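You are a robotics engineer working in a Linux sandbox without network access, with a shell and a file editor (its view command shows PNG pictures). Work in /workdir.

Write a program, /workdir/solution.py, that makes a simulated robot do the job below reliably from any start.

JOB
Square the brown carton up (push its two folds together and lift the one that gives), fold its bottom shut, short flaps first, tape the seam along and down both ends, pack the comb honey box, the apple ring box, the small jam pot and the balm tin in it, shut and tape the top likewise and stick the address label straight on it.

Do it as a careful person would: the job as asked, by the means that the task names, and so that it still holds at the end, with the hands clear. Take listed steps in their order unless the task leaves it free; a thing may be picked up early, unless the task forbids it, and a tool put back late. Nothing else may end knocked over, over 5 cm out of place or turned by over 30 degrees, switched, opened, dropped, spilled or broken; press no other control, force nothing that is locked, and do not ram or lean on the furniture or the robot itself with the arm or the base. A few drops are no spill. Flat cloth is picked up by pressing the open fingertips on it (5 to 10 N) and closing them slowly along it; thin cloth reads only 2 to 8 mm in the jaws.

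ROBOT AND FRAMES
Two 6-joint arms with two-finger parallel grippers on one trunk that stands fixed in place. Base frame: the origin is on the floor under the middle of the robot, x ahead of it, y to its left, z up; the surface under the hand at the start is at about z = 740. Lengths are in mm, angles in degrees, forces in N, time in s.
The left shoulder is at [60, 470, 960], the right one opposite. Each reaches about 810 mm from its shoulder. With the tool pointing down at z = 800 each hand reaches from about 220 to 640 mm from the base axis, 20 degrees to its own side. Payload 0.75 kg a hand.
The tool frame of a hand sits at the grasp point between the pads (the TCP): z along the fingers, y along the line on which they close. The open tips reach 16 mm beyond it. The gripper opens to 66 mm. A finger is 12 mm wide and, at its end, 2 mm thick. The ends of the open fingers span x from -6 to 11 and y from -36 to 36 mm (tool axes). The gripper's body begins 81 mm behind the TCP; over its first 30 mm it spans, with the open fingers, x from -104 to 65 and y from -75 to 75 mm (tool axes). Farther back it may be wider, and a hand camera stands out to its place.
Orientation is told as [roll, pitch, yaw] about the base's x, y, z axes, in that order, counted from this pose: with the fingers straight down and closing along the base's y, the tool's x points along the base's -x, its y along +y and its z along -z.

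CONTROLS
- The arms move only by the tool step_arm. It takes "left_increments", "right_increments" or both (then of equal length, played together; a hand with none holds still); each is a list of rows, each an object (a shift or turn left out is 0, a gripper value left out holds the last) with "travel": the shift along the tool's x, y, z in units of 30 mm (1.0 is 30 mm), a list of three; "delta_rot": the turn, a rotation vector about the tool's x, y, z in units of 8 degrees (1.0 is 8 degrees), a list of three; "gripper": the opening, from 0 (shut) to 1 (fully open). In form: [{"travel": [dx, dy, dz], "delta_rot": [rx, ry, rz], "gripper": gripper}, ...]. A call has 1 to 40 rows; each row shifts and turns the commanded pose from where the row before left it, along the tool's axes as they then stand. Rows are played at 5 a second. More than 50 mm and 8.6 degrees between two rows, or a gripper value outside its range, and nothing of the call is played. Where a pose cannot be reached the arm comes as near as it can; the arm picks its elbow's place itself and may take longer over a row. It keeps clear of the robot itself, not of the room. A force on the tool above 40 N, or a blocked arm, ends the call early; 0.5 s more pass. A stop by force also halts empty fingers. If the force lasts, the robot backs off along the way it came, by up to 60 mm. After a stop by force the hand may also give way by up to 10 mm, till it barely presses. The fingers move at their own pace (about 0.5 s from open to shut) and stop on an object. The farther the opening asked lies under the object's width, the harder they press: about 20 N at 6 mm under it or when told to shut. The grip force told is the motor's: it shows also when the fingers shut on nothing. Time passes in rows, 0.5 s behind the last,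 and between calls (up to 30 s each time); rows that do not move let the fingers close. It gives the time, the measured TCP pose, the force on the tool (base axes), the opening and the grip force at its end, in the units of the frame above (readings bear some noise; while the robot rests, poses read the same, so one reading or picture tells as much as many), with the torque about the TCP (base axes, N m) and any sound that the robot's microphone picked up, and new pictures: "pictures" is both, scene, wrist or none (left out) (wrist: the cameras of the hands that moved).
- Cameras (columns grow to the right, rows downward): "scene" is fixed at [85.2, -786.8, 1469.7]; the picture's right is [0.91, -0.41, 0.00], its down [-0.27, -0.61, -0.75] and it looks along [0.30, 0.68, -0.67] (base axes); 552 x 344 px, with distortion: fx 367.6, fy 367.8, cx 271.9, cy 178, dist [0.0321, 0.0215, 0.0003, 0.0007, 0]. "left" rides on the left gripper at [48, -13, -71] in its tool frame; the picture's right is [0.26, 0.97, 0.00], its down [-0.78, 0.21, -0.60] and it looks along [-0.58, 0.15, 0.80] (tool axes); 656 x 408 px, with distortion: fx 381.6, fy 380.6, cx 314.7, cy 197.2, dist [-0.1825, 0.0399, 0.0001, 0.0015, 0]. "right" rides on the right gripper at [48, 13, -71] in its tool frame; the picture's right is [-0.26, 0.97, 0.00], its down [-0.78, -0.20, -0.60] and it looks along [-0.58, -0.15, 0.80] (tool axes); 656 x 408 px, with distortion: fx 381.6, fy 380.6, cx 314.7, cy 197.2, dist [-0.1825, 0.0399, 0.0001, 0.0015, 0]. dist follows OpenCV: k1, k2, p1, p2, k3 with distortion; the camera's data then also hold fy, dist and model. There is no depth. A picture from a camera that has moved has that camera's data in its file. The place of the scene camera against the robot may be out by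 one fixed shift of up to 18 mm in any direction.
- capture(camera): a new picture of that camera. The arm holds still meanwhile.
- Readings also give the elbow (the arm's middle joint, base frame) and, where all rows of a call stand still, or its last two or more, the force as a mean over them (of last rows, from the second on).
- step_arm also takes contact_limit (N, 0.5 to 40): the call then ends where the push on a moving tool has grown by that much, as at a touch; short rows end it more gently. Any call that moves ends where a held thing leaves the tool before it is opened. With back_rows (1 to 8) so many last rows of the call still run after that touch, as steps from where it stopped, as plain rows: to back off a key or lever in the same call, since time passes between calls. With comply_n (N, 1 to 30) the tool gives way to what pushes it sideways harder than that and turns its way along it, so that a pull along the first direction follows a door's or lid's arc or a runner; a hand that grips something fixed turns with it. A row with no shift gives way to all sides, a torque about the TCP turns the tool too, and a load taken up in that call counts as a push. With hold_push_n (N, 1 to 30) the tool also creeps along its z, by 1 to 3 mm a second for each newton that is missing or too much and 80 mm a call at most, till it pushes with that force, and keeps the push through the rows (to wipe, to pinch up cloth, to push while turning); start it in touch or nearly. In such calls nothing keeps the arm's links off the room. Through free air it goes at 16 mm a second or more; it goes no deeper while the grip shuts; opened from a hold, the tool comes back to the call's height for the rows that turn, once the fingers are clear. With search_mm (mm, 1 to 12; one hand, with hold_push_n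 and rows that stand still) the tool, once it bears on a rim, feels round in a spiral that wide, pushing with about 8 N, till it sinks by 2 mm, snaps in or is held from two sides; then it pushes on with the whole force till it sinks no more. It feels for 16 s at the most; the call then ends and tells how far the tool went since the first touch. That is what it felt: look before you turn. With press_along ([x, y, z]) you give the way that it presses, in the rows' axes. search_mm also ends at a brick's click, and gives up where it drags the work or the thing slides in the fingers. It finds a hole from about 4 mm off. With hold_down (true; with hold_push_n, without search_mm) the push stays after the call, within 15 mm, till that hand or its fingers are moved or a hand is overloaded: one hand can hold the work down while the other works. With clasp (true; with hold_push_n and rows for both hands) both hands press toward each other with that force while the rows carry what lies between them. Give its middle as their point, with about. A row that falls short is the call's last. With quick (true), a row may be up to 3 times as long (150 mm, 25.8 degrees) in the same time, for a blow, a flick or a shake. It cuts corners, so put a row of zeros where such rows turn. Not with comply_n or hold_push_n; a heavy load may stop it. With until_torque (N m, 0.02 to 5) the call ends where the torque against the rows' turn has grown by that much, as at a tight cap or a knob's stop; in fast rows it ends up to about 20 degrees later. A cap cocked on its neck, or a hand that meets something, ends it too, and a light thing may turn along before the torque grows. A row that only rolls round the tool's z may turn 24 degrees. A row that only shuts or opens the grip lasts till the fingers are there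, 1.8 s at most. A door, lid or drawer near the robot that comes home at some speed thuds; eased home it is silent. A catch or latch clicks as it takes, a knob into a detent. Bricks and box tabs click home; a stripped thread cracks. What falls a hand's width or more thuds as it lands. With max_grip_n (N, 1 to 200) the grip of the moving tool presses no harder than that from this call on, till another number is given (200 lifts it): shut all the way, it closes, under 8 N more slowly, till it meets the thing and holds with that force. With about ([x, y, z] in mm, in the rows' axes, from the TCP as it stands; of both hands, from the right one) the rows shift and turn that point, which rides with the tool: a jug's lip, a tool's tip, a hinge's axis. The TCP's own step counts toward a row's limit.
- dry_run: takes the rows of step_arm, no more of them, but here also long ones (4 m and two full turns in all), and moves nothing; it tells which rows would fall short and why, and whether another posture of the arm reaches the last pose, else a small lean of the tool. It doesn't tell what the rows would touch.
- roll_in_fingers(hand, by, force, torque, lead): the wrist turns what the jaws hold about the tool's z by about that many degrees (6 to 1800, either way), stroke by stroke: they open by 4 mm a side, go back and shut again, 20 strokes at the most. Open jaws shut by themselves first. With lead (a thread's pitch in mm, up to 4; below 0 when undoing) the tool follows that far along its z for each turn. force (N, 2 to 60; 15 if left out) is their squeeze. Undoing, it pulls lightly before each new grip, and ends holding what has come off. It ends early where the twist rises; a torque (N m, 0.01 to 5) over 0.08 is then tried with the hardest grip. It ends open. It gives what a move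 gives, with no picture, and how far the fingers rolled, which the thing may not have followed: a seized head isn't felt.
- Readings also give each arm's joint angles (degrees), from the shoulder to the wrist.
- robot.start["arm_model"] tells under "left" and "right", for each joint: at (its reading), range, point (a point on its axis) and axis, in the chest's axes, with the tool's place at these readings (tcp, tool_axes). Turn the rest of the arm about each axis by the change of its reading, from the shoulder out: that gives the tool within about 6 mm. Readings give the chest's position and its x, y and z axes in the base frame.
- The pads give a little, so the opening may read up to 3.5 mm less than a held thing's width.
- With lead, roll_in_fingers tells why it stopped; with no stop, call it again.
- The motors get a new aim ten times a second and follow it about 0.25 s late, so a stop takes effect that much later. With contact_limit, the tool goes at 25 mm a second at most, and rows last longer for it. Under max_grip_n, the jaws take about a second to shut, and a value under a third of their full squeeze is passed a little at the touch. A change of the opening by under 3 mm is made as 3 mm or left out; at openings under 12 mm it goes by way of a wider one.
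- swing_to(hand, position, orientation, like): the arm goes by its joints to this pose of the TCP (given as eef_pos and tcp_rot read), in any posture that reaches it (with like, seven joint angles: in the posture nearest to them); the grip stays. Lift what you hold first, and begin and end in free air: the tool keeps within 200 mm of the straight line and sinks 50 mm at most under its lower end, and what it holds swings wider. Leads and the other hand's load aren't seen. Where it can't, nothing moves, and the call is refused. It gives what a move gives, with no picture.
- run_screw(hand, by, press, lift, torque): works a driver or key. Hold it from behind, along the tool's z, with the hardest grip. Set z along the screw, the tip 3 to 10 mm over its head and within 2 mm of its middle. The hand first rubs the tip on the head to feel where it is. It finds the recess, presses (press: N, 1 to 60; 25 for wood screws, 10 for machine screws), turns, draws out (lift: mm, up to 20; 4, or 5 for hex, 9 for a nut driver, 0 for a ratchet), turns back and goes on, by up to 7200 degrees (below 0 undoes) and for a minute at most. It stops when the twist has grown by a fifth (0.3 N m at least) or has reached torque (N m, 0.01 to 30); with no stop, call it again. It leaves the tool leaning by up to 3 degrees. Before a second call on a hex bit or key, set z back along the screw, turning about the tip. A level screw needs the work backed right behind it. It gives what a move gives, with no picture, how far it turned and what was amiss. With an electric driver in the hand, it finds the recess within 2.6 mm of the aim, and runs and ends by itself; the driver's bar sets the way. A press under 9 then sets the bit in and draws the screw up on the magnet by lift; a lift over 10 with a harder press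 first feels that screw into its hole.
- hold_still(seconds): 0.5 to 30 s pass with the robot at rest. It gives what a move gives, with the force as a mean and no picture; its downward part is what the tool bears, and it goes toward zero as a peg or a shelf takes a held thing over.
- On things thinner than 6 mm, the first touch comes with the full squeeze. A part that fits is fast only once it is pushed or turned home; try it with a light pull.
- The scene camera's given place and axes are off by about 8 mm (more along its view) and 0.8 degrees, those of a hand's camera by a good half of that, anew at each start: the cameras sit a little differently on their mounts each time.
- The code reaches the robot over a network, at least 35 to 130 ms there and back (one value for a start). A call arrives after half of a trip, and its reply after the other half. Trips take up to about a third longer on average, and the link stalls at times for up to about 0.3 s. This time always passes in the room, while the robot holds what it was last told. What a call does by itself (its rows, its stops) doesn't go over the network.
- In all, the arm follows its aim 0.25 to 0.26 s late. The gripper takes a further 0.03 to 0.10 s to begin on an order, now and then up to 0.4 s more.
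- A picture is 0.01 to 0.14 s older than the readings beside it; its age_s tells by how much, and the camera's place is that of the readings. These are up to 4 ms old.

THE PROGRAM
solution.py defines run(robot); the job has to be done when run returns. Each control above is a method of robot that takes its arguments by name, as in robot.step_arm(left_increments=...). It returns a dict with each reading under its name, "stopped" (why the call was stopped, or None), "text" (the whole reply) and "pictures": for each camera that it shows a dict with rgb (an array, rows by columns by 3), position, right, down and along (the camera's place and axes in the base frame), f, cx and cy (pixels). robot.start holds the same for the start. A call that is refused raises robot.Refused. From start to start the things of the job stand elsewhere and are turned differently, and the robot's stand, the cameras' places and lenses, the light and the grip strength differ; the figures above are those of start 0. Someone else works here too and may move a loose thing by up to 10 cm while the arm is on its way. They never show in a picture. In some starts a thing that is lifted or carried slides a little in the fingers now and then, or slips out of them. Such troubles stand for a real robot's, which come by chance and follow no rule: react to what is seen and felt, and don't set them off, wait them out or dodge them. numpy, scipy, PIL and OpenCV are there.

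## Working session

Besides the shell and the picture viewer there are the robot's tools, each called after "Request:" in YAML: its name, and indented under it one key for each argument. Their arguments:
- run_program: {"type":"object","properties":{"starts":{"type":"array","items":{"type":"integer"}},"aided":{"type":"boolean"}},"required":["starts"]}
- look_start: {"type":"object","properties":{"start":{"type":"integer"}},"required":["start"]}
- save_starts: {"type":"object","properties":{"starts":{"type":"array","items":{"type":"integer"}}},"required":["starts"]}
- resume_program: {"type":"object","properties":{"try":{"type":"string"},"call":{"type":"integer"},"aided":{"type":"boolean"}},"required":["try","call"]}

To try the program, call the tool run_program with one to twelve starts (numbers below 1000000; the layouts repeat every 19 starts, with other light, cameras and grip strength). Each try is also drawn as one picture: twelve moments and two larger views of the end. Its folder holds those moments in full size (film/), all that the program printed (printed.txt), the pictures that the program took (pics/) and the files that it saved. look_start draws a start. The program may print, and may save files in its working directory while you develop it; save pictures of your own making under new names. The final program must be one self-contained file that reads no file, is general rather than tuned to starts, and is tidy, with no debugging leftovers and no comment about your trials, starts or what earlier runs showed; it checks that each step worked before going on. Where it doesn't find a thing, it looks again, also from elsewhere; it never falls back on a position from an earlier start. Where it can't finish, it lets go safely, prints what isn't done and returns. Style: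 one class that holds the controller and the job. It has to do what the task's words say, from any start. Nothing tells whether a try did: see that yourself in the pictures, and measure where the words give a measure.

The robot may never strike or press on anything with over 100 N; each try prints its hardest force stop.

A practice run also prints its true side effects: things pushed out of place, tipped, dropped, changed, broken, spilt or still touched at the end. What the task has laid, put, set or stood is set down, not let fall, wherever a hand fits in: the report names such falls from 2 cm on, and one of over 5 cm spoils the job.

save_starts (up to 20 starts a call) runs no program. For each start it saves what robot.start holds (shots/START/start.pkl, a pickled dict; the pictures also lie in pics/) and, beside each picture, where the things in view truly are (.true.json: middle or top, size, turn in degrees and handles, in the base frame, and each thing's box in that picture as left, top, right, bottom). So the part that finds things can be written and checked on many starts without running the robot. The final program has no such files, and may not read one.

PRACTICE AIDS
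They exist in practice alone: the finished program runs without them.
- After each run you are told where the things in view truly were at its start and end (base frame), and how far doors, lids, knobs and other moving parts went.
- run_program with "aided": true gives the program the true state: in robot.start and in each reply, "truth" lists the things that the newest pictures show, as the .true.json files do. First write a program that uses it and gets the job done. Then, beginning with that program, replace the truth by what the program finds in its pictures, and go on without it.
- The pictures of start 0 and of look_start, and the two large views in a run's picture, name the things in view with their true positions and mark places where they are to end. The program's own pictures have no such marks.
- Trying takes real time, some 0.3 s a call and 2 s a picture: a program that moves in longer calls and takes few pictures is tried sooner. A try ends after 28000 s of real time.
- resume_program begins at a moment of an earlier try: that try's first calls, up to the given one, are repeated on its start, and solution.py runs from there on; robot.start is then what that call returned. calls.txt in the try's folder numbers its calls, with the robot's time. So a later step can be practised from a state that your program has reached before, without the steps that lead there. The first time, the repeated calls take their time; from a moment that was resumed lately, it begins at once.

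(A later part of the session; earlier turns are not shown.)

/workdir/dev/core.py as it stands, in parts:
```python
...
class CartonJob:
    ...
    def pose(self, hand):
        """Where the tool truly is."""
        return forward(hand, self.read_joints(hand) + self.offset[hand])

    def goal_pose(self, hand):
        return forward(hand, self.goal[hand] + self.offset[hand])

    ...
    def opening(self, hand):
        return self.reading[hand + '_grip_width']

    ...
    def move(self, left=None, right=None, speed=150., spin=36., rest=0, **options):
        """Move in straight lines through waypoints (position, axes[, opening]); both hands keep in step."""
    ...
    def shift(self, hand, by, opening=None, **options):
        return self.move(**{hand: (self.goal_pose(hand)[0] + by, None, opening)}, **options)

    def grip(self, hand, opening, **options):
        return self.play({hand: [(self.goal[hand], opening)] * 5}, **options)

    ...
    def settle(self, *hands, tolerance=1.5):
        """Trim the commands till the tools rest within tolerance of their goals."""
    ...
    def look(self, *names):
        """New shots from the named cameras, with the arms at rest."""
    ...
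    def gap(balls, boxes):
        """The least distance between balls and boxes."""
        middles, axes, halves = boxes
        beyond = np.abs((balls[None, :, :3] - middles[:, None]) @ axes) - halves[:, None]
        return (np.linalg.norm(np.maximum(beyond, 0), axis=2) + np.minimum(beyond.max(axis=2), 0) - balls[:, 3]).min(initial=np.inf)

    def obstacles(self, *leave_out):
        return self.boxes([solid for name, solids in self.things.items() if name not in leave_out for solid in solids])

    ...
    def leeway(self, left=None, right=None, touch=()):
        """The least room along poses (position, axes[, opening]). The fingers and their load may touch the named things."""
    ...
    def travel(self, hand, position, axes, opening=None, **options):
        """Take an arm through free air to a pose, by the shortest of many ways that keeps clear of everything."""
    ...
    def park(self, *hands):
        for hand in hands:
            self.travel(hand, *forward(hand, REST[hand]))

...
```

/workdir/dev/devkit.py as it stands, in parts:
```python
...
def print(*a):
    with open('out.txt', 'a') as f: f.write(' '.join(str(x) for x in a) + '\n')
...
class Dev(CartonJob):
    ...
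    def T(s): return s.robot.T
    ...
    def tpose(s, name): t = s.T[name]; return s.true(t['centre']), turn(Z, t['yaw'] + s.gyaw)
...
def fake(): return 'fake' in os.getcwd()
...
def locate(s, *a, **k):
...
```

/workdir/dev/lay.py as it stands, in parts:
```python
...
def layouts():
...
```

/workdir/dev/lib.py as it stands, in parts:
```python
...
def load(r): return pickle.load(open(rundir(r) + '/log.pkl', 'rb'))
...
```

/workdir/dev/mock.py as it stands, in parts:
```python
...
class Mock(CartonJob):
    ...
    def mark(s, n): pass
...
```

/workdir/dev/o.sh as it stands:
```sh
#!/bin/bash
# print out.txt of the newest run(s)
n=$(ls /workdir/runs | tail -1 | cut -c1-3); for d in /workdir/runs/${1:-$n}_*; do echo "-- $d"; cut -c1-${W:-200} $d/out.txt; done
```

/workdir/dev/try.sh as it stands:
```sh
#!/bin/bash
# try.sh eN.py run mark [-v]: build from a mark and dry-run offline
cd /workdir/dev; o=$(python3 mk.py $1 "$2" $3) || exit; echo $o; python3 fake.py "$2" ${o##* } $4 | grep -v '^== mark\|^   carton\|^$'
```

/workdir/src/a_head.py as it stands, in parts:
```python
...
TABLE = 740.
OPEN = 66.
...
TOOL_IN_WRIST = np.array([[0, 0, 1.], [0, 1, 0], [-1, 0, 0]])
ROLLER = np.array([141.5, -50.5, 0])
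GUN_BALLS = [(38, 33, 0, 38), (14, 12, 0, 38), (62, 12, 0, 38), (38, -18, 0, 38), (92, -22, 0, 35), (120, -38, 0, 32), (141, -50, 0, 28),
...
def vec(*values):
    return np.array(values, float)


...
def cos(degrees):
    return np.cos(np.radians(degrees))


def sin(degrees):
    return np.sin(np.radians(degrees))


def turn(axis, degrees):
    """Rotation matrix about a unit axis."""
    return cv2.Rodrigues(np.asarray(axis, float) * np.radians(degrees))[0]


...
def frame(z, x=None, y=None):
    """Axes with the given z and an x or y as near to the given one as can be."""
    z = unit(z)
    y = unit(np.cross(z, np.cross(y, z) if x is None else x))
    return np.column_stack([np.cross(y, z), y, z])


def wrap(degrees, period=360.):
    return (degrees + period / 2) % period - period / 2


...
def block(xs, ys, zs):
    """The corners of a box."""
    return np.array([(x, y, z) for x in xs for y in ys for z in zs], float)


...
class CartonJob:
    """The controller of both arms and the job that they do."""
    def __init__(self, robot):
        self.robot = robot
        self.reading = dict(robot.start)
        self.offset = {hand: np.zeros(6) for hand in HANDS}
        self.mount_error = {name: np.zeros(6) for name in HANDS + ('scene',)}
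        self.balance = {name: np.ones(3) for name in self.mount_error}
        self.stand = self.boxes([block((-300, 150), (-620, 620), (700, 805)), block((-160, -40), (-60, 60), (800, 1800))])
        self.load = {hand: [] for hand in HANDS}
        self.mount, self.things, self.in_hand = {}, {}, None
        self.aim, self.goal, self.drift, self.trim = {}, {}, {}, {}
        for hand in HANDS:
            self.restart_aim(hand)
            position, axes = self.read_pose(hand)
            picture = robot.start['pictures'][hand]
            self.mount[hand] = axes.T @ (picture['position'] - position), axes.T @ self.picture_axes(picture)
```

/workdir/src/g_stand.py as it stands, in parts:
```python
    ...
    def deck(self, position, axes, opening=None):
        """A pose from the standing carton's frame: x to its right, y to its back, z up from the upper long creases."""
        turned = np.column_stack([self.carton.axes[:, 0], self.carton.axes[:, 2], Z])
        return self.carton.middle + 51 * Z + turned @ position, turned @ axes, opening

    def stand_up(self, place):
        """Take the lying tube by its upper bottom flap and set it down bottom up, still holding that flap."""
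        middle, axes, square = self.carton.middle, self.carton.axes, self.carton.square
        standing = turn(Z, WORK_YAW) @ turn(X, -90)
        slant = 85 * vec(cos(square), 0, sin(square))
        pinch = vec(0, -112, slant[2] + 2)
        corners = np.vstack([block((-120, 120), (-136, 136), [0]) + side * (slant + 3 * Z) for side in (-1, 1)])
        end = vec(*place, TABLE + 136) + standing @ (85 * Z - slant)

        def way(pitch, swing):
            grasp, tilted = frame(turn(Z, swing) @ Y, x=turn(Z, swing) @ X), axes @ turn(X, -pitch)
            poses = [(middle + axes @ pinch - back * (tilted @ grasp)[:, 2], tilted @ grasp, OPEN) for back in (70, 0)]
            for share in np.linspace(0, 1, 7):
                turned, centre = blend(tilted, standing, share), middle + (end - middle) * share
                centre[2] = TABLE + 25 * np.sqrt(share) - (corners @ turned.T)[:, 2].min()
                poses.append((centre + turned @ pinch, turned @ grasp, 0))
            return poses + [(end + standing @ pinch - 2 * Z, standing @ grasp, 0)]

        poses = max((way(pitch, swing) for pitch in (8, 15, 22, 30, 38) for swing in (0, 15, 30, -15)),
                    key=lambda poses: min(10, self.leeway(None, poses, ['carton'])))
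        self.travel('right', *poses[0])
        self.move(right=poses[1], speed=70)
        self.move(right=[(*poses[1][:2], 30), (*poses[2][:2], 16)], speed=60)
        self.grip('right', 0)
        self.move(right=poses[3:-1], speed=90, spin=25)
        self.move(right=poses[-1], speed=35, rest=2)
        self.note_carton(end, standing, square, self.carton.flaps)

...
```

View /workdir/v/m.png

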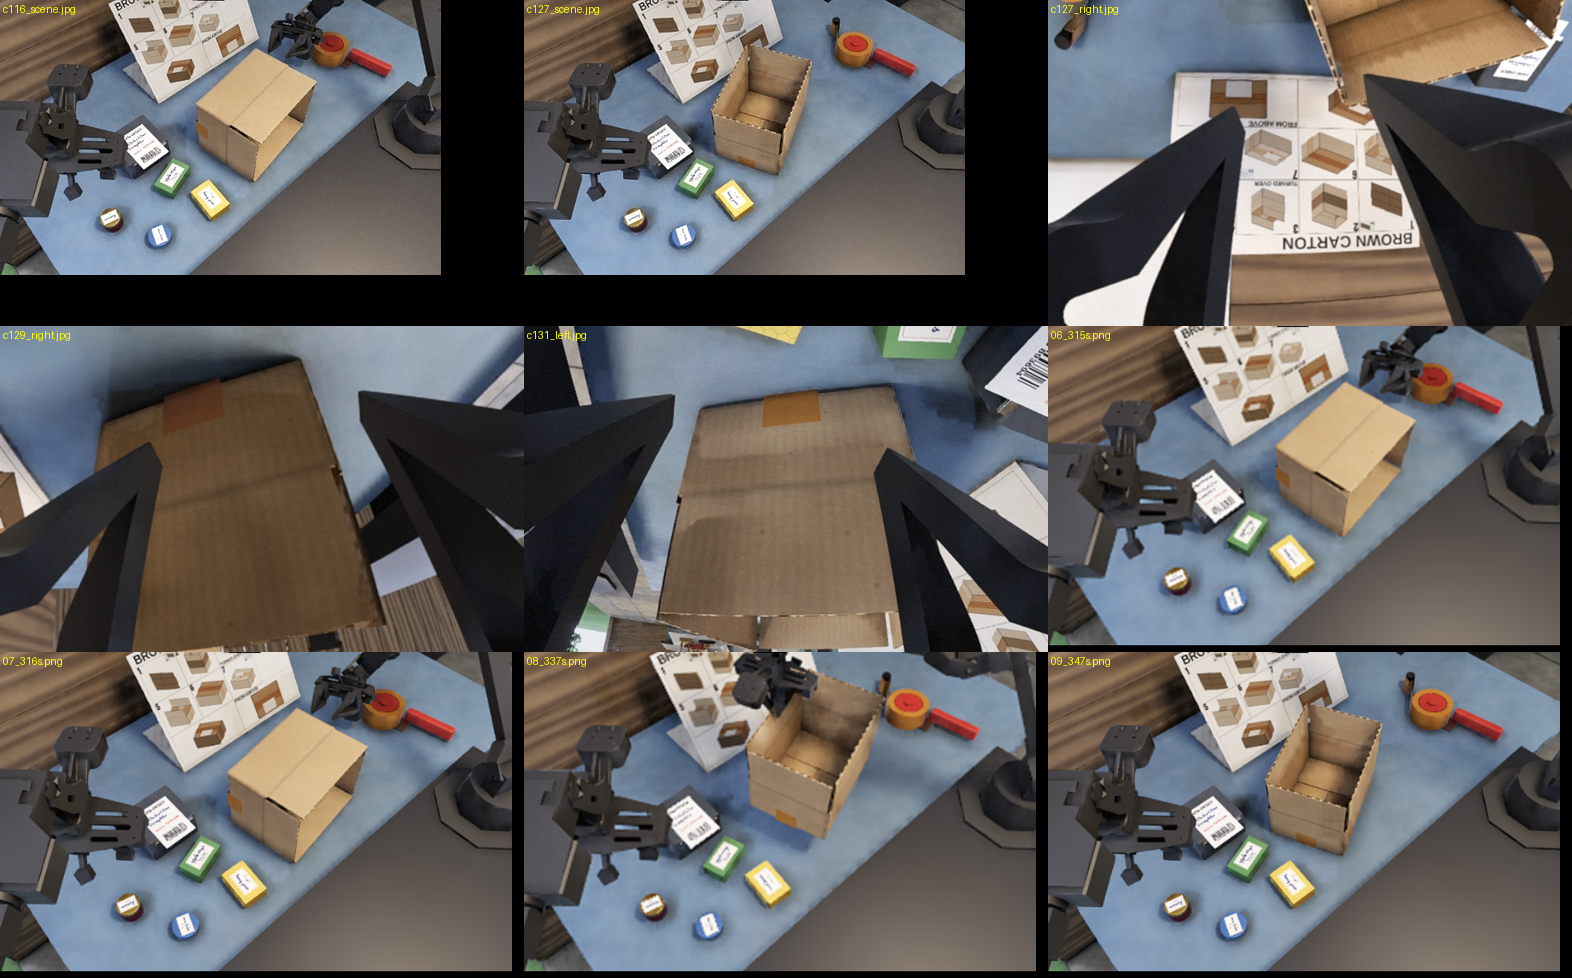

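```bash
cd /workdir && python3 - <<'EOF'
p='src/g_stand.py'; s=open(p).read()
s=s.replace('''        """Take the lying tube by its upper bottom flap and set it down bottom up, still holding that flap."""''','''        """Take the lying carton by its upper near flap and stand it on its far end, still holding that flap."""''')
s=s.replace('''        corners = np.vstack([block((-120, 120), (-136, 136), [0]) + side * (slant + 3 * Z) for side in (-1, 1)])
        end = vec(*place, TABLE + 136) + standing''','''        foot = 53 if self.carton.flaps[1].all() else 136
        corners = np.vstack([block((-120, 120), (-136, foot), [0]) + side * (slant + 3 * Z) for side in (-1, 1)])
        end = vec(*place, TABLE + foot) + standing''')
open(p,'w').write(s)
p='src/a_head.py'; s=open(p).read()
s=s.replace("ROLLER = ","GOODS = {'comb honey box': (85, 56, 30), 'apple ring box': (88, 52, 36), 'small jam pot': (48, 48, 39), 'balm tin': (54, 54, 26)}\nROLLER = ",1)
s=s.replace("self.mount, self.things, self.in_hand = {}, {}, None","self.mount, self.things, self.goods, self.in_hand = {}, {}, {}, None")
open(p,'w').write(s)
EOF
cat > src/k_pack.py <<'EOF'

    # ---------------------------------------------------------------- packing

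    @staticmethod
    def good_solid(name, x, y, yaw):
        length, width, height = GOODS[name]
        return vec(x, y, TABLE) + block((-length / 2, length / 2), (-width / 2, width / 2), (0, height)) @ turn(Z, yaw).T

    def note_good(self, name, place):
        self.goods[name] = vec(*place)
        self.things[name] = [self.good_solid(name, *place)]

    @staticmethod
    def good_grasp(name, place, style, up=0, opening=OPEN):
        """The pose that grips a good across its width. The style is the hand's turn against it and its tilt about the jaws."""
        (length, width, height), (swing, tilt) = GOODS[name], style
        axes = turn(Z, place[2] + swing) @ frame(-Z, x=X)
        middle = vec(*place[:2], TABLE + max(9, height - 22) + 17 * cos(tilt) + 5 * abs(sin(tilt)) + up)
        return middle - 12 * axes[:, 0] * (length > width), axes @ turn(Y, tilt), opening

    def grasp_room(self, hand, name, place, style):
        """How much room a hand has to take a good from a place or to set it there."""
        own = self.things.pop(name)
        poses = [self.good_grasp(name, place, style, up) for up in (80, 40, 0)]
        room = self.leeway(**{hand: poses})
        self.things[name] = own
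        return room

    def grasp_styles(self, hand, name):
        length, width, _ = GOODS[name]
        return [(swing, tilt) for tilt in ((0,) if hand == 'right' else (0, 15, -15, 30, -30))
                for swing in range(0, 360, 180 if length > width else 30)]

    def pick(self, hand, name, style):
        self.travel(hand, *self.good_grasp(name, self.goods[name], style, 80))
        self.move(**{hand: self.good_grasp(name, self.goods[name], style, 35)}, rest=1)
        self.settle(hand, tolerance=1)
        self.move(**{hand: self.good_grasp(name, self.goods[name], style)}, speed=50)
        self.grip(hand, 0, max_grip_n=9)
        position, axes = self.goal_pose(hand)
        middle, along = self.things.pop(name)[0].mean(axis=0), turn(Z, self.goods[name][2])[:, 0] * (GOODS[name][0] - GOODS[name][1]) / 2
        self.load[hand] = [(*(middle + side * along - position) @ axes, 32) for side in (-1, 1)]
        self.shift(hand, 80 * Z, speed=90)

    def set_down(self, hand, name, place, style):
        self.travel(hand, *self.good_grasp(name, place, style, 80, 0))
        self.move(**{hand: self.good_grasp(name, place, style, 20, 0)})
        self.move(**{hand: self.good_grasp(name, place, style, -2, 0)}, speed=35, rest=1)
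        self.grip(hand, OPEN, max_grip_n=200)
        self.load[hand] = []
        self.note_good(name, place)
        self.shift(hand, 80 * Z, speed=90)

    def relay(self, name):
        """Let the left hand carry a good to where the right hand can take it."""
        styles = sorted(self.grasp_styles('left', name), key=lambda style: -min(8, self.grasp_room('left', name, self.goods[name], style)))[:6]
        others = self.obstacles(name)
        places = []
        for x in range(290, 420, 20):
            for y in range(-50, 70, 15):
                for yaw in range(0, 180, 20):
                    balls = np.array([(*vec(x, y, TABLE + 15) + side * 15 * turn(Z, yaw)[:, 0], 32) for side in (-1, 1)])
                    if self.gap(balls, others) > 8:
                        places.append((min(15, self.gap(balls, others), max(self.grasp_room('right', name, (x, y, yaw), (swing, 0)) for swing in (0, 180))), (x, y, yaw)))
        places.sort(key=lambda pair: -pair[0])
        room, place, style = max(((min(room, self.grasp_room('left', name, (x, y, yaw + more), style), self.grasp_room('left', name, self.goods[name], style) + 6), (x, y, yaw + more), style)
                                  for room, (x, y, yaw) in places[:25] for more in (0, 180) for style in styles), key=lambda option: option[0])
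        print(name, room, place, style)
        self.pick('left', name, style)
        self.set_down('left', name, place, style)
        self.park('left')

    def stow(self, name, end, lean):
        """Lower the held good at one end of the carton. The hand leans so that the good comes to lie by a long wall."""
        _, width, height = GOODS[name]
        axes, side = turn(X, lean) @ frame(-Z, x=end * X), np.sign(lean)
        floor = -96 + width / 2 * sin(abs(lean)) + (max(9, height - 22) + 17) * cos(lean)

        def at(aside, up, opening=None):
            return self.deck(vec(42 * end, 83 * sin(lean) + side * aside, up), axes, opening)

        self.travel('right', *at(8, 150))
        self.move(right=at(8, 75), rest=1)
        self.settle('right')
        self.move(right=[at(8, 28), at(-5, 14), at(-5, -20), at(3, floor + 12)], speed=50)
        self.move(right=at(5, floor - 1), speed=25, rest=1, pictures='both')
        self.grip('right', min(OPEN, width + 12), max_grip_n=200)
        self.load['right'] = []
        self.move(right=[at(-6, floor + 25), at(-3, 14), at(5, 28), at(5, 130)], speed=60, pictures='both')

    def pack(self):
        for name, end, lean in zip(GOODS, (-1, 1, -1, 1), (25, 25, -15, -15)):
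            def room(style):
                return self.grasp_room('right', name, self.goods[name], style)

            if max(map(room, self.grasp_styles('right', name))) < 3:
                self.park('right')
                self.relay(name)
            self.pick('right', name, max(self.grasp_styles('right', name), key=room))
            self.stow(name, end, lean)
EOF
cat > dev/e24.py <<'EOF'
def tgoods(s, names=GOODS):
    s.__dict__.setdefault('goods', {})
    for n in names: p, R = s.tpose(n); s.note_good(n, (*p[:2], np.degrees(np.arctan2(R[1, 0], R[0, 0]))))
def pick(s, hand, name, style):
    s.travel(hand, *s.good_grasp(name, s.goods[name], style, 80)); s.look(hand, 'scene'); old = s.goods[name].copy()
    if not fake():
        tgoods(s, [name]); s.goods[name][2] = old[2] + wrap(s.goods[name][2] - old[2], 180) * (GOODS[name][0] > 60); print('  moved', name, s.goods[name] - old, style)
    CartonJob.pick(s, hand, name, style); s.look(hand); print('  held', s.opening(hand), s.reading[hand + '_grasp_force'], (s.tpose(name)[0] - s.pose(hand)[0]) @ s.pose(hand)[1], s.T[name]['tilt'])
def stow(s, name, *a):
    CartonJob.stow(s, name, *a); s.locate(); D = s.deck(vec(0, 0, 0), np.eye(3)); print('  in', [(n[-8:], ((s.tpose(n)[0] - D[0]) @ D[1]).round(), s.T[n]['tilt']) for n in list(GOODS)[:list(GOODS).index(name) + 1]])
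Dev.pick = pick; Dev.stow = stow
def exp(s):
    s.show = ''; s.quiet = True; s.carton.flaps[1] = 90
    s.stand_up(vec(385, -205)); s.grip('right', 40); s.shift('right', 80 * Z); s.park('right'); s.locate(); s.mark('over'); tgoods(s); t = time.process_time()
    s.pack(); print(time.process_time() - t); s.park('right'); s.locate(); s.mark('packed')
EOF
dev/try.sh e19.py,e24.py 042_start18 laid | grep -v '  in\|held'; cd dev; python3 -c "
from lay import *
print({(n,tuple(t['size'])) for T in layouts().values() for n,t in T.items() if 'size' in t and n[-3:] in ('box','pot','tin','bel','der','gun')})"
```

```text
/workdir/runs/042_start18 call 116
apple ring box -1.5 (290, -35, 260) (0, 0)
small jam pot 15 (290, -20, 240) (0, 0)
balm tin 15 (290, -20, 60) (180, 0)
7.061511030999999
{('balm tin', (54.0, 54.0, 26.0)), ('comb honey box', (85.0, 56.0, 30.0)), ('red tape gun', (307.0, 125.0, 58.0)), ('address label', (76.0, 114.0, 0.0)), ('apple ring box', (88.0, 52.0, 36.0)), ('label feeder', (120.0, 118.0, 75.0)), ('small jam pot', (48.0, 48.0, 39.0))}
```

```bash
cd /workdir; ls src dev; wc -l src/*.py; cat dev/e24.py; cat src/k_pack.py
```

```text
dev:
ba.pkl
base.py
cam.py
core.py
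devkit.py
e1.py
e10.py
e11.py
e12.py
e13.py
e14.py
e15.py
e16.py
e17.py
e18.py
e19.py
e2.py
e20.py
e21.py
e22.py
e23.py
e24.py
e3.py
e4.py
e5.py
e6.py
e7.py
e8.py
e9.py
edge.py
fake.py
fingers.pkl
fit1.py
lay.py
lib.py
lv.py
mk.py
mock.py
mont.py
o.sh
pnp.pkl
probe1.py
rect.py
t1.py
t10.py
t11.py
t12.py
t13.py
t14.py
t15.py
t16.py
t17.py
t18.py
t19.py
t2.py
t20.py
t21.py
t22.py
t23.py
t24.py
t25.py
t26.py
t27.py
t28.py
t29.py
t3.py
t4.py
t5.py
t6.py
t7.py
t8.py
t9.py
tl.py
top.py
try.sh
views.py
x.py
z.py

src:
a_head.py
b_motion.py
c_camera.py
d_fit.py
e_room.py
e_survey.py
f_open.py
g_stand.py
h_flaps.py
i_tape.py
j_turn.py
k_pack.py
z_tail.py
  155 src/a_head.py
  170 src/b_motion.py
   98 src/c_camera.py
  194 src/d_fit.py
   98 src/e_room.py
   11 src/e_survey.py
   26 src/f_open.py
   58 src/g_stand.py
   59 src/h_flaps.py
   64 src/i_tape.py
   31 src/j_turn.py
  100 src/k_pack.py
    0 src/z_tail.py
 1064 total
def tgoods(s, names=GOODS):
    s.__dict__.setdefault('goods', {})
    for n in names: p, R = s.tpose(n); s.note_good(n, (*p[:2], np.degrees(np.arctan2(R[1, 0], R[0, 0]))))
def pick(s, hand, name, style):
    s.travel(hand, *s.good_grasp(name, s.goods[name], style, 80)); s.look(hand, 'scene'); old = s.goods[name].copy()
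    if not fake():
        tgoods(s, [name]); s.goods[name][2] = old[2] + wrap(s.goods[name][2] - old[2], 180) * (GOODS[name][0] > 60); print('  moved', name, s.goods[name] - old, style)
    CartonJob.pick(s, hand, name, style); s.look(hand); print('  held', s.opening(hand), s.reading[hand + '_grasp_force'], (s.tpose(name)[0] - s.pose(hand)[0]) @ s.pose(hand)[1], s.T[name]['tilt'])
def stow(s, name, *a):
    CartonJob.stow(s, name, *a); s.locate(); D = s.deck(vec(0, 0, 0), np.eye(3)); print('  in', [(n[-8:], ((s.tpose(n)[0] - D[0]) @ D[1]).round(), s.T[n]['tilt']) for n in list(GOODS)[:list(GOODS).index(name) + 1]])
Dev.pick = pick; Dev.stow = stow
def exp(s):
    s.show = ''; s.quiet = True; s.carton.flaps[1] = 90
    s.stand_up(vec(385, -205)); s.grip('right', 40); s.shift('right', 80 * Z); s.park('right'); s.locate(); s.mark('over'); tgoods(s); t = time.process_time()
    s.pack(); print(time.process_time() - t); s.park('right'); s.locate(); s.mark('packed')

    # ---------------------------------------------------------------- packing

    @staticmethod
    def good_solid(name, x, y, yaw):
        length, width, height = GOODS[name]
        return vec(x, y, TABLE) + block((-length / 2, length / 2), (-width / 2, width / 2), (0, height)) @ turn(Z, yaw).T

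    def note_good(self, name, place):
        self.goods[name] = vec(*place)
        self.things[name] = [self.good_solid(name, *place)]

    @staticmethod
    def good_grasp(name, place, style, up=0, opening=OPEN):
        """The pose that grips a good across its width. The style is the hand's turn against it and its tilt about the jaws."""
        (length, width, height), (swing, tilt) = GOODS[name], style
        axes = turn(Z, place[2] + swing) @ frame(-Z, x=X)
        middle = vec(*place[:2], TABLE + max(9, height - 22) + 17 * cos(tilt) + 5 * abs(sin(tilt)) + up)
        return middle - 12 * axes[:, 0] * (length > width), axes @ turn(Y, tilt), opening

    def grasp_room(self, hand, name, place, style):
        """How much room a hand has to take a good from a place or to set it there."""
        own = self.things.pop(name)
        poses = [self.good_grasp(name, place, style, up) for up in (80, 40, 0)]
        room = self.leeway(**{hand: poses})
        self.things[name] = own
        return room

    def grasp_styles(self, hand, name):
        length, width, _ = GOODS[name]
        return [(swing, tilt) for tilt in ((0,) if hand == 'right' else (0, 15, -15, 30, -30))
                for swing in range(0, 360, 180 if length > width else 30)]

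    def pick(self, hand, name, style):
        self.travel(hand, *self.good_grasp(name, self.goods[name], style, 80))
        self.move(**{hand: self.good_grasp(name, self.goods[name], style, 35)}, rest=1)
        self.settle(hand, tolerance=1)
        self.move(**{hand: self.good_grasp(name, self.goods[name], style)}, speed=50)
        self.grip(hand, 0, max_grip_n=9)
        position, axes = self.goal_pose(hand)
        middle, along = self.things.pop(name)[0].mean(axis=0), turn(Z, self.goods[name][2])[:, 0] * (GOODS[name][0] - GOODS[name][1]) / 2
        self.load[hand] = [(*(middle + side * along - position) @ axes, 32) for side in (-1, 1)]
        self.shift(hand, 80 * Z, speed=90)

    def set_down(self, hand, name, place, style):
        self.travel(hand, *self.good_grasp(name, place, style, 80, 0))
        self.move(**{hand: self.good_grasp(name, place, style, 20, 0)})
        self.move(**{hand: self.good_grasp(name, place, style, -2, 0)}, speed=35, rest=1)
        self.grip(hand, OPEN, max_grip_n=200)
        self.load[hand] = []
        self.note_good(name, place)
        self.shift(hand, 80 * Z, speed=90)

    def relay(self, name):
        """Let the left hand carry a good to where the right hand can take it."""
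        styles = sorted(self.grasp_styles('left', name), key=lambda style: -min(8, self.grasp_room('left', name, self.goods[name], style)))[:6]
        others = self.obstacles(name)
        places = []
        for x in range(290, 420, 20):
            for y in range(-50, 70, 15):
                for yaw in range(0, 180, 20):
                    balls = np.array([(*vec(x, y, TABLE + 15) + side * 15 * turn(Z, yaw)[:, 0], 32) for side in (-1, 1)])
                    if self.gap(balls, others) > 8:
                        places.append((min(15, self.gap(balls, others), max(self.grasp_room('right', name, (x, y, yaw), (swing, 0)) for swing in (0, 180))), (x, y, yaw)))
        places.sort(key=lambda pair: -pair[0])
        room, place, style = max(((min(room, self.grasp_room('left', name, (x, y, yaw + more), style), self.grasp_room('left', name, self.goods[name], style) + 6), (x, y, yaw + more), style)
                                  for room, (x, y, yaw) in places[:25] for more in (0, 180) for style in styles), key=lambda option: option[0])
        print(name, room, place, style)
        self.pick('left', name, style)
        self.set_down('left', name, place, style)
        self.park('left')

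    def stow(self, name, end, lean):
        """Lower the held good at one end of the carton. The hand leans so that the good comes to lie by a long wall."""
        _, width, height = GOODS[name]
        axes, side = turn(X, lean) @ frame(-Z, x=end * X), np.sign(lean)
        floor = -96 + width / 2 * sin(abs(lean)) + (max(9, height - 22) + 17) * cos(lean)

        def at(aside, up, opening=None):
            return self.deck(vec(42 * end, 83 * sin(lean) + side * aside, up), axes, opening)

        self.travel('right', *at(8, 150))
        self.move(right=at(8, 75), rest=1)
        self.settle('right')
        self.move(right=[at(8, 28), at(-5, 14), at(-5, -20), at(3, floor + 12)], speed=50)
        self.move(right=at(5, floor - 1), speed=25, rest=1, pictures='both')
        self.grip('right', min(OPEN, width + 12), max_grip_n=200)
        self.load['right'] = []
        self.move(right=[at(-6, floor + 25), at(-3, 14), at(5, 28), at(5, 130)], speed=60, pictures='both')

    def pack(self):
        for name, end, lean in zip(GOODS, (-1, 1, -1, 1), (25, 25, -15, -15)):
            def room(style):
                return self.grasp_room('right', name, self.goods[name], style)

            if max(map(room, self.grasp_styles('right', name))) < 3:
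                self.park('right')
                self.relay(name)
            self.pick('right', name, max(self.grasp_styles('right', name), key=room))
            self.stow(name, end, lean)
```

Request:
resume_program:
  try: "042_start18"
  call: 116
  aided: true

```text
start 18: the program ran to its end; ended at 440 s after 54 calls; force stops 1, the hardest at 56 N; side effects: none; picture: runs/043_start18/film.png
truly, at the start (base frame, mm): brown carton middle [358.0, -195.0, 742.0], turned -90.0 degrees; comb honey box middle [299.0, 5.0, 755.0], turned -4.0 degrees; brown carton inside top [313.0, -195.0, 828.0], turned -90.0 degrees; apple ring box middle [407.0, 37.0, 758.0], turned -71.0 degrees; small jam pot middle [415.0, 214.0, 759.0], turned 76.0 degrees; balm tin middle [308.0, 152.0, 753.0], turned 162.0 degrees; address label middle [503.0, 50.0, 815.0], turned -90.0 degrees; label feeder middle [529.0, 50.0, 777.0], turned -90.0 degrees; brown carton left wall middle [358.0, -160.0, 749.0], turned to 2.0 degrees (shut 90.0, open 0.0); brown carton back wall middle [358.0, -365.0, 752.0], turned to 178.0 degrees (shut 90.0, open 0.0); brown carton left bottom flap middle [268.0, -160.0, 749.0], turned to 0.0 degrees (shut 90.0, open 0.0); brown carton front bottom flap middle [264.0, -195.0, 742.0], turned to 0.0 degrees (shut 90.0, open 0.0); brown carton back bottom flap middle [264.0, -365.0, 752.0], turned to 0.0 degrees (shut 90.0, open 0.0); brown carton left top flap middle [448.0, -160.0, 749.0], turned to 0.0 degrees (shut 90.0, open 0.0); brown carton front top flap middle [452.0, -195.0, 742.0], turned to 0.0 degrees (shut 90.0, open 0.0); brown carton back top flap middle [452.0, -365.0, 752.0], turned to 0.0 degrees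 (shut 90.0, open 0.0)
truly, at the end (base frame, mm): brown carton middle [472.0, -177.0, 792.0], turned -69.0 degrees; brown carton inside top [390.0, -208.0, 748.0], turned -69.0 degrees; apple ring box middle [407.0, 37.0, 758.0], turned -71.0 degrees; small jam pot middle [415.0, 214.0, 759.0], turned 76.0 degrees; balm tin middle [308.0, 152.0, 753.0], turned 162.0 degrees; address label middle [503.0, 50.0, 815.0], turned -90.0 degrees; brown carton left top flap middle [347.0, -92.0, 883.0], turned to -0.0 degrees (shut 90.0, open 0.0); brown carton left wall middle [347.0, -92.0, 793.0], turned to 90.9 degrees (shut 90.0, open 0.0); brown carton left bottom flap middle [361.0, -133.0, 746.0], turned to 89.7 degrees (shut 90.0, open 0.0); brown carton back top flap middle [309.0, -235.0, 887.0], turned to 1.2 degrees (shut 90.0, open 0.0); brown carton back wall middle [308.0, -236.0, 793.0], turned to 89.1 degrees (shut 90.0, open 0.0); brown carton back bottom flap middle [348.0, -221.0, 742.0], turned to 89.9 degrees (shut 90.0, open 0.0); brown carton front top flap middle [472.0, -177.0, 886.0], turned to 0.3 degrees (shut 90.0, open 0.0); brown carton front bottom flap middle [431.0, -192.0, 742.0], turned to 90.0 degrees (shut 90.0, open 0.0); label feeder middle [529.0, 50.0, 777.0], turned -90.0 degrees; brown carton right bottom flap middle [418.0, -280.0, 746.0], turned to 89.8 degrees (shut 90.0, open 0.0)
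truly, parts that move: brown carton left wall turns from 90 (shut) to 0 (open) degrees: 2 at the start, 2 to 91 on the way, 90.9 at the end; brown carton back wall turns from 90 (shut) to 0 (open) degrees: 178 at the start, 89.1 to 178 on the way, 89.1 at the end; brown carton left bottom flap turns from 90 (shut) to 0 (open) degrees: 0 at the start, 0 to 89.9 on the way, 89.7 at the end; brown carton front bottom flap turns from 90 (shut) to 0 (open) degrees: 0 at the start, 0 to 90.2 on the way, 90 at the end; brown carton back bottom flap turns from 90 (shut) to 0 (open) degrees: 0 at the start, 0 to 89.9 on the way, 89.9 at the end; brown carton left top flap turns from 90 (shut) to 0 (open) degrees: 0 at the start, 0 to 0 on the way, -0 at the end; brown carton front top flap turns from 90 (shut) to 0 (open) degrees: 0 at the start, -2.4 to 0.3 on the way, 0.3 at the end; brown carton back top flap turns from 90 (shut) to 0 (open) degrees: 0 at the start, 0 to 1.3 on the way, 1.2 at the end
```

```bash
cd /workdir; dev/o.sh; cat runs/043_start18/calls.txt | tail -60 | cut -c1-200; ls runs/043_start18/pics
```

```text
-- /workdir/runs/043_start18
#127 347s L[331 201 1102] e[0 3 5] F[1 -3 0] g56 R[380 -353 1126] e[-3 0 1] F[6 2 4] g40
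   carton [ 386. -209.  793.] yaw -69.7 sq 89.1 flaps(f r b l) [[1, 0, 0, 0], [90, 90, 90, 90]]
== mark over at call 127
#129 354s R[278 3 847] e[-6 -1 1] F[-6 -11 1] g66
  moved comb honey box [0. 0. 0.] (0, 0)
#138 367s R[282 4 844] e[-2 0 -2] F[2 2 -7] g55
  held 55.4 8.4 [13.9  1.7  7.4] 0
#145 386s R[408 -157 781] e[-1 -1 -2] F[-5 -5 2] g55
#147 393s R[407 -158 974] e[-1 -3 0] F[1 -2 -7] g66
#148 394s L[331 202 1105] e[-1 4 8] F[0 0 -1] g56 R[407 -158 974] e[-1 -3 0] F[0 0 -5] g66
   carton [ 385. -209.  793.] yaw -69.6 sq 89.1 flaps(f r b l) [[1, 0, 0, 0], [90, 90, 90, 90]]
  in [('oney box', array([-55.,  47., -82.]), 0)]
apple ring box -1.5 (290, -35, 260) (0, 0)
#151 405s L[401 44 850] e[2 -2 -1] F[-7 12 1] g66
  moved apple ring box [0. 0. 0.] (0, 0)
#159 414s L[399 43 810] e[0 0 0] F[0 1 0] g65 STOP stopped in row 4 (left hand): the force on the tool passed its limit at 56 N (the readings are from after the 
#162 422s L[399 43 890] e[0 0 0] F[3 -3 -4] g0
  held 0.0 0.2 [  7.4  -1.5 132. ] 0
#170 440s R[292 -23 850] e[0 0 -1] F[-6 -10 0] g66
  moved apple ring box [113.6  69.4  28.7] (0, 0)
Traceback (most recent call last):
  File "solution.py", line 1163, in run
    try: exp(s)
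         ~~~^^^
  File "solution.py", line 1226, in exp
    s.pack(); print(time.process_time() - t); s.park('right'); s.locate(); s.mark('packed')
    ~~~~~~^^
  File "solution.py", line 1063, in pack
    self.pick('right', name, max(self.grasp_styles('right', name), key=room))
    ~~~~~~~~~^^^^^^^^^^^^^^^^^^^^^^^^^^^^^^^^^^^^^^^^^^^^^^^^^^^^^^^^^^^^^^^^
  File "solution.py", line 1219, in pick
    CartonJob.pick(s, hand, name, style); s.look(hand); print('  held', s.opening(hand), s.reading[hand + '_grasp_force'], (s.tpose(name)[0] - s.pose(hand)[0]) @ s.pose(hand)[1], s.T[name]['tilt'])
    ~~~~~~~~~~~~~~^^^^^^^^^^^^^^^^^^^^^^
  File "solution.py", line 999, in pick
    self.travel(hand, *self.good_grasp(name, self.goods[name], style, 80))
    ~~~~~~~~~~~^^^^^^^^^^^^^^^^^^^^^^^^^^^^^^^^^^^^^^^^^^^^^^^^^^^^^^^^^^^
  File "solution.py", line 680, in travel
    raise RuntimeError(f'the {hand} arm cannot reach {position.round()}')
RuntimeError: the right arm cannot reach [400.  46. 851.]

111 297.1 s step_arm
112 303.4 s step_arm
113 305.4 s step_arm
114 307.8 s step_arm
115 315.4 s step_arm
116 316.2 s step_arm
117 325.2 s step_arm
118 326.5 s step_arm
119 328.5 s step_arm
120 330.5 s step_arm
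121 332.3 s step_arm
122 336.9 s step_arm
123 339.0 s step_arm
124 340.8 s step_arm
125 342.6 s step_arm
126 346.0 s step_arm
127 346.7 s step_arm
128 353.1 s step_arm
129 353.8 s step_arm
130 355.1 s step_arm
131 356.7 s step_arm
132 357.9 s step_arm
133 359.0 s step_arm
134 360.2 s step_arm
135 362.0 s step_arm
136 364.4 s step_arm
137 366.3 s step_arm
138 367.1 s step_arm
139 375.6 s step_arm
140 377.4 s step_arm
141 378.6 s step_arm
142 379.7 s step_arm
143 380.9 s step_arm
144 384.7 s step_arm
145 386.5 s step_arm
146 388.3 s step_arm
147 393.0 s step_arm
148 393.8 s step_arm
149 397.3 s step_arm
150 403.8 s step_arm
151 404.6 s step_arm
152 405.8 s step_arm
153 407.4 s step_arm
154 408.6 s step_arm
155 409.8 s step_arm
156 410.9 s step_arm
157 412.2 s step_arm
158 412.9 s swing_to
159 413.7 s swing_to
160 419.1 s step_arm
161 421.1 s step_arm
162 421.9 s step_arm
163 423.9 s step_arm
164 425.2 s step_arm
165 427.2 s step_arm
166 429.2 s step_arm
167 431.2 s step_arm
168 435.5 s step_arm
169 439.2 s step_arm
170 440.0 s step_arm
153_left.json
153_left.png
153_scene.json
153_scene.png
165_left.json
165_left.png
165_right.json
165_right.png
165_scene.json
165_scene.png
167_right.json
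167_right.png
167_scene.json
167_scene.png
176_right.json
176_right.png
184_right.json
184_right.png
184_scene.json
184_scene.png
186_right.json
186_right.png
186_scene.json
186_scene.png
187_left.json
187_left.png
187_right.json
187_right.png
187_scene.json
187_scene.png
190_left.json
190_left.png
190_scene.json
190_scene.png
201_left.json
201_left.png
210_right.json
210_right.png
210_scene.json
210_scene.png
```

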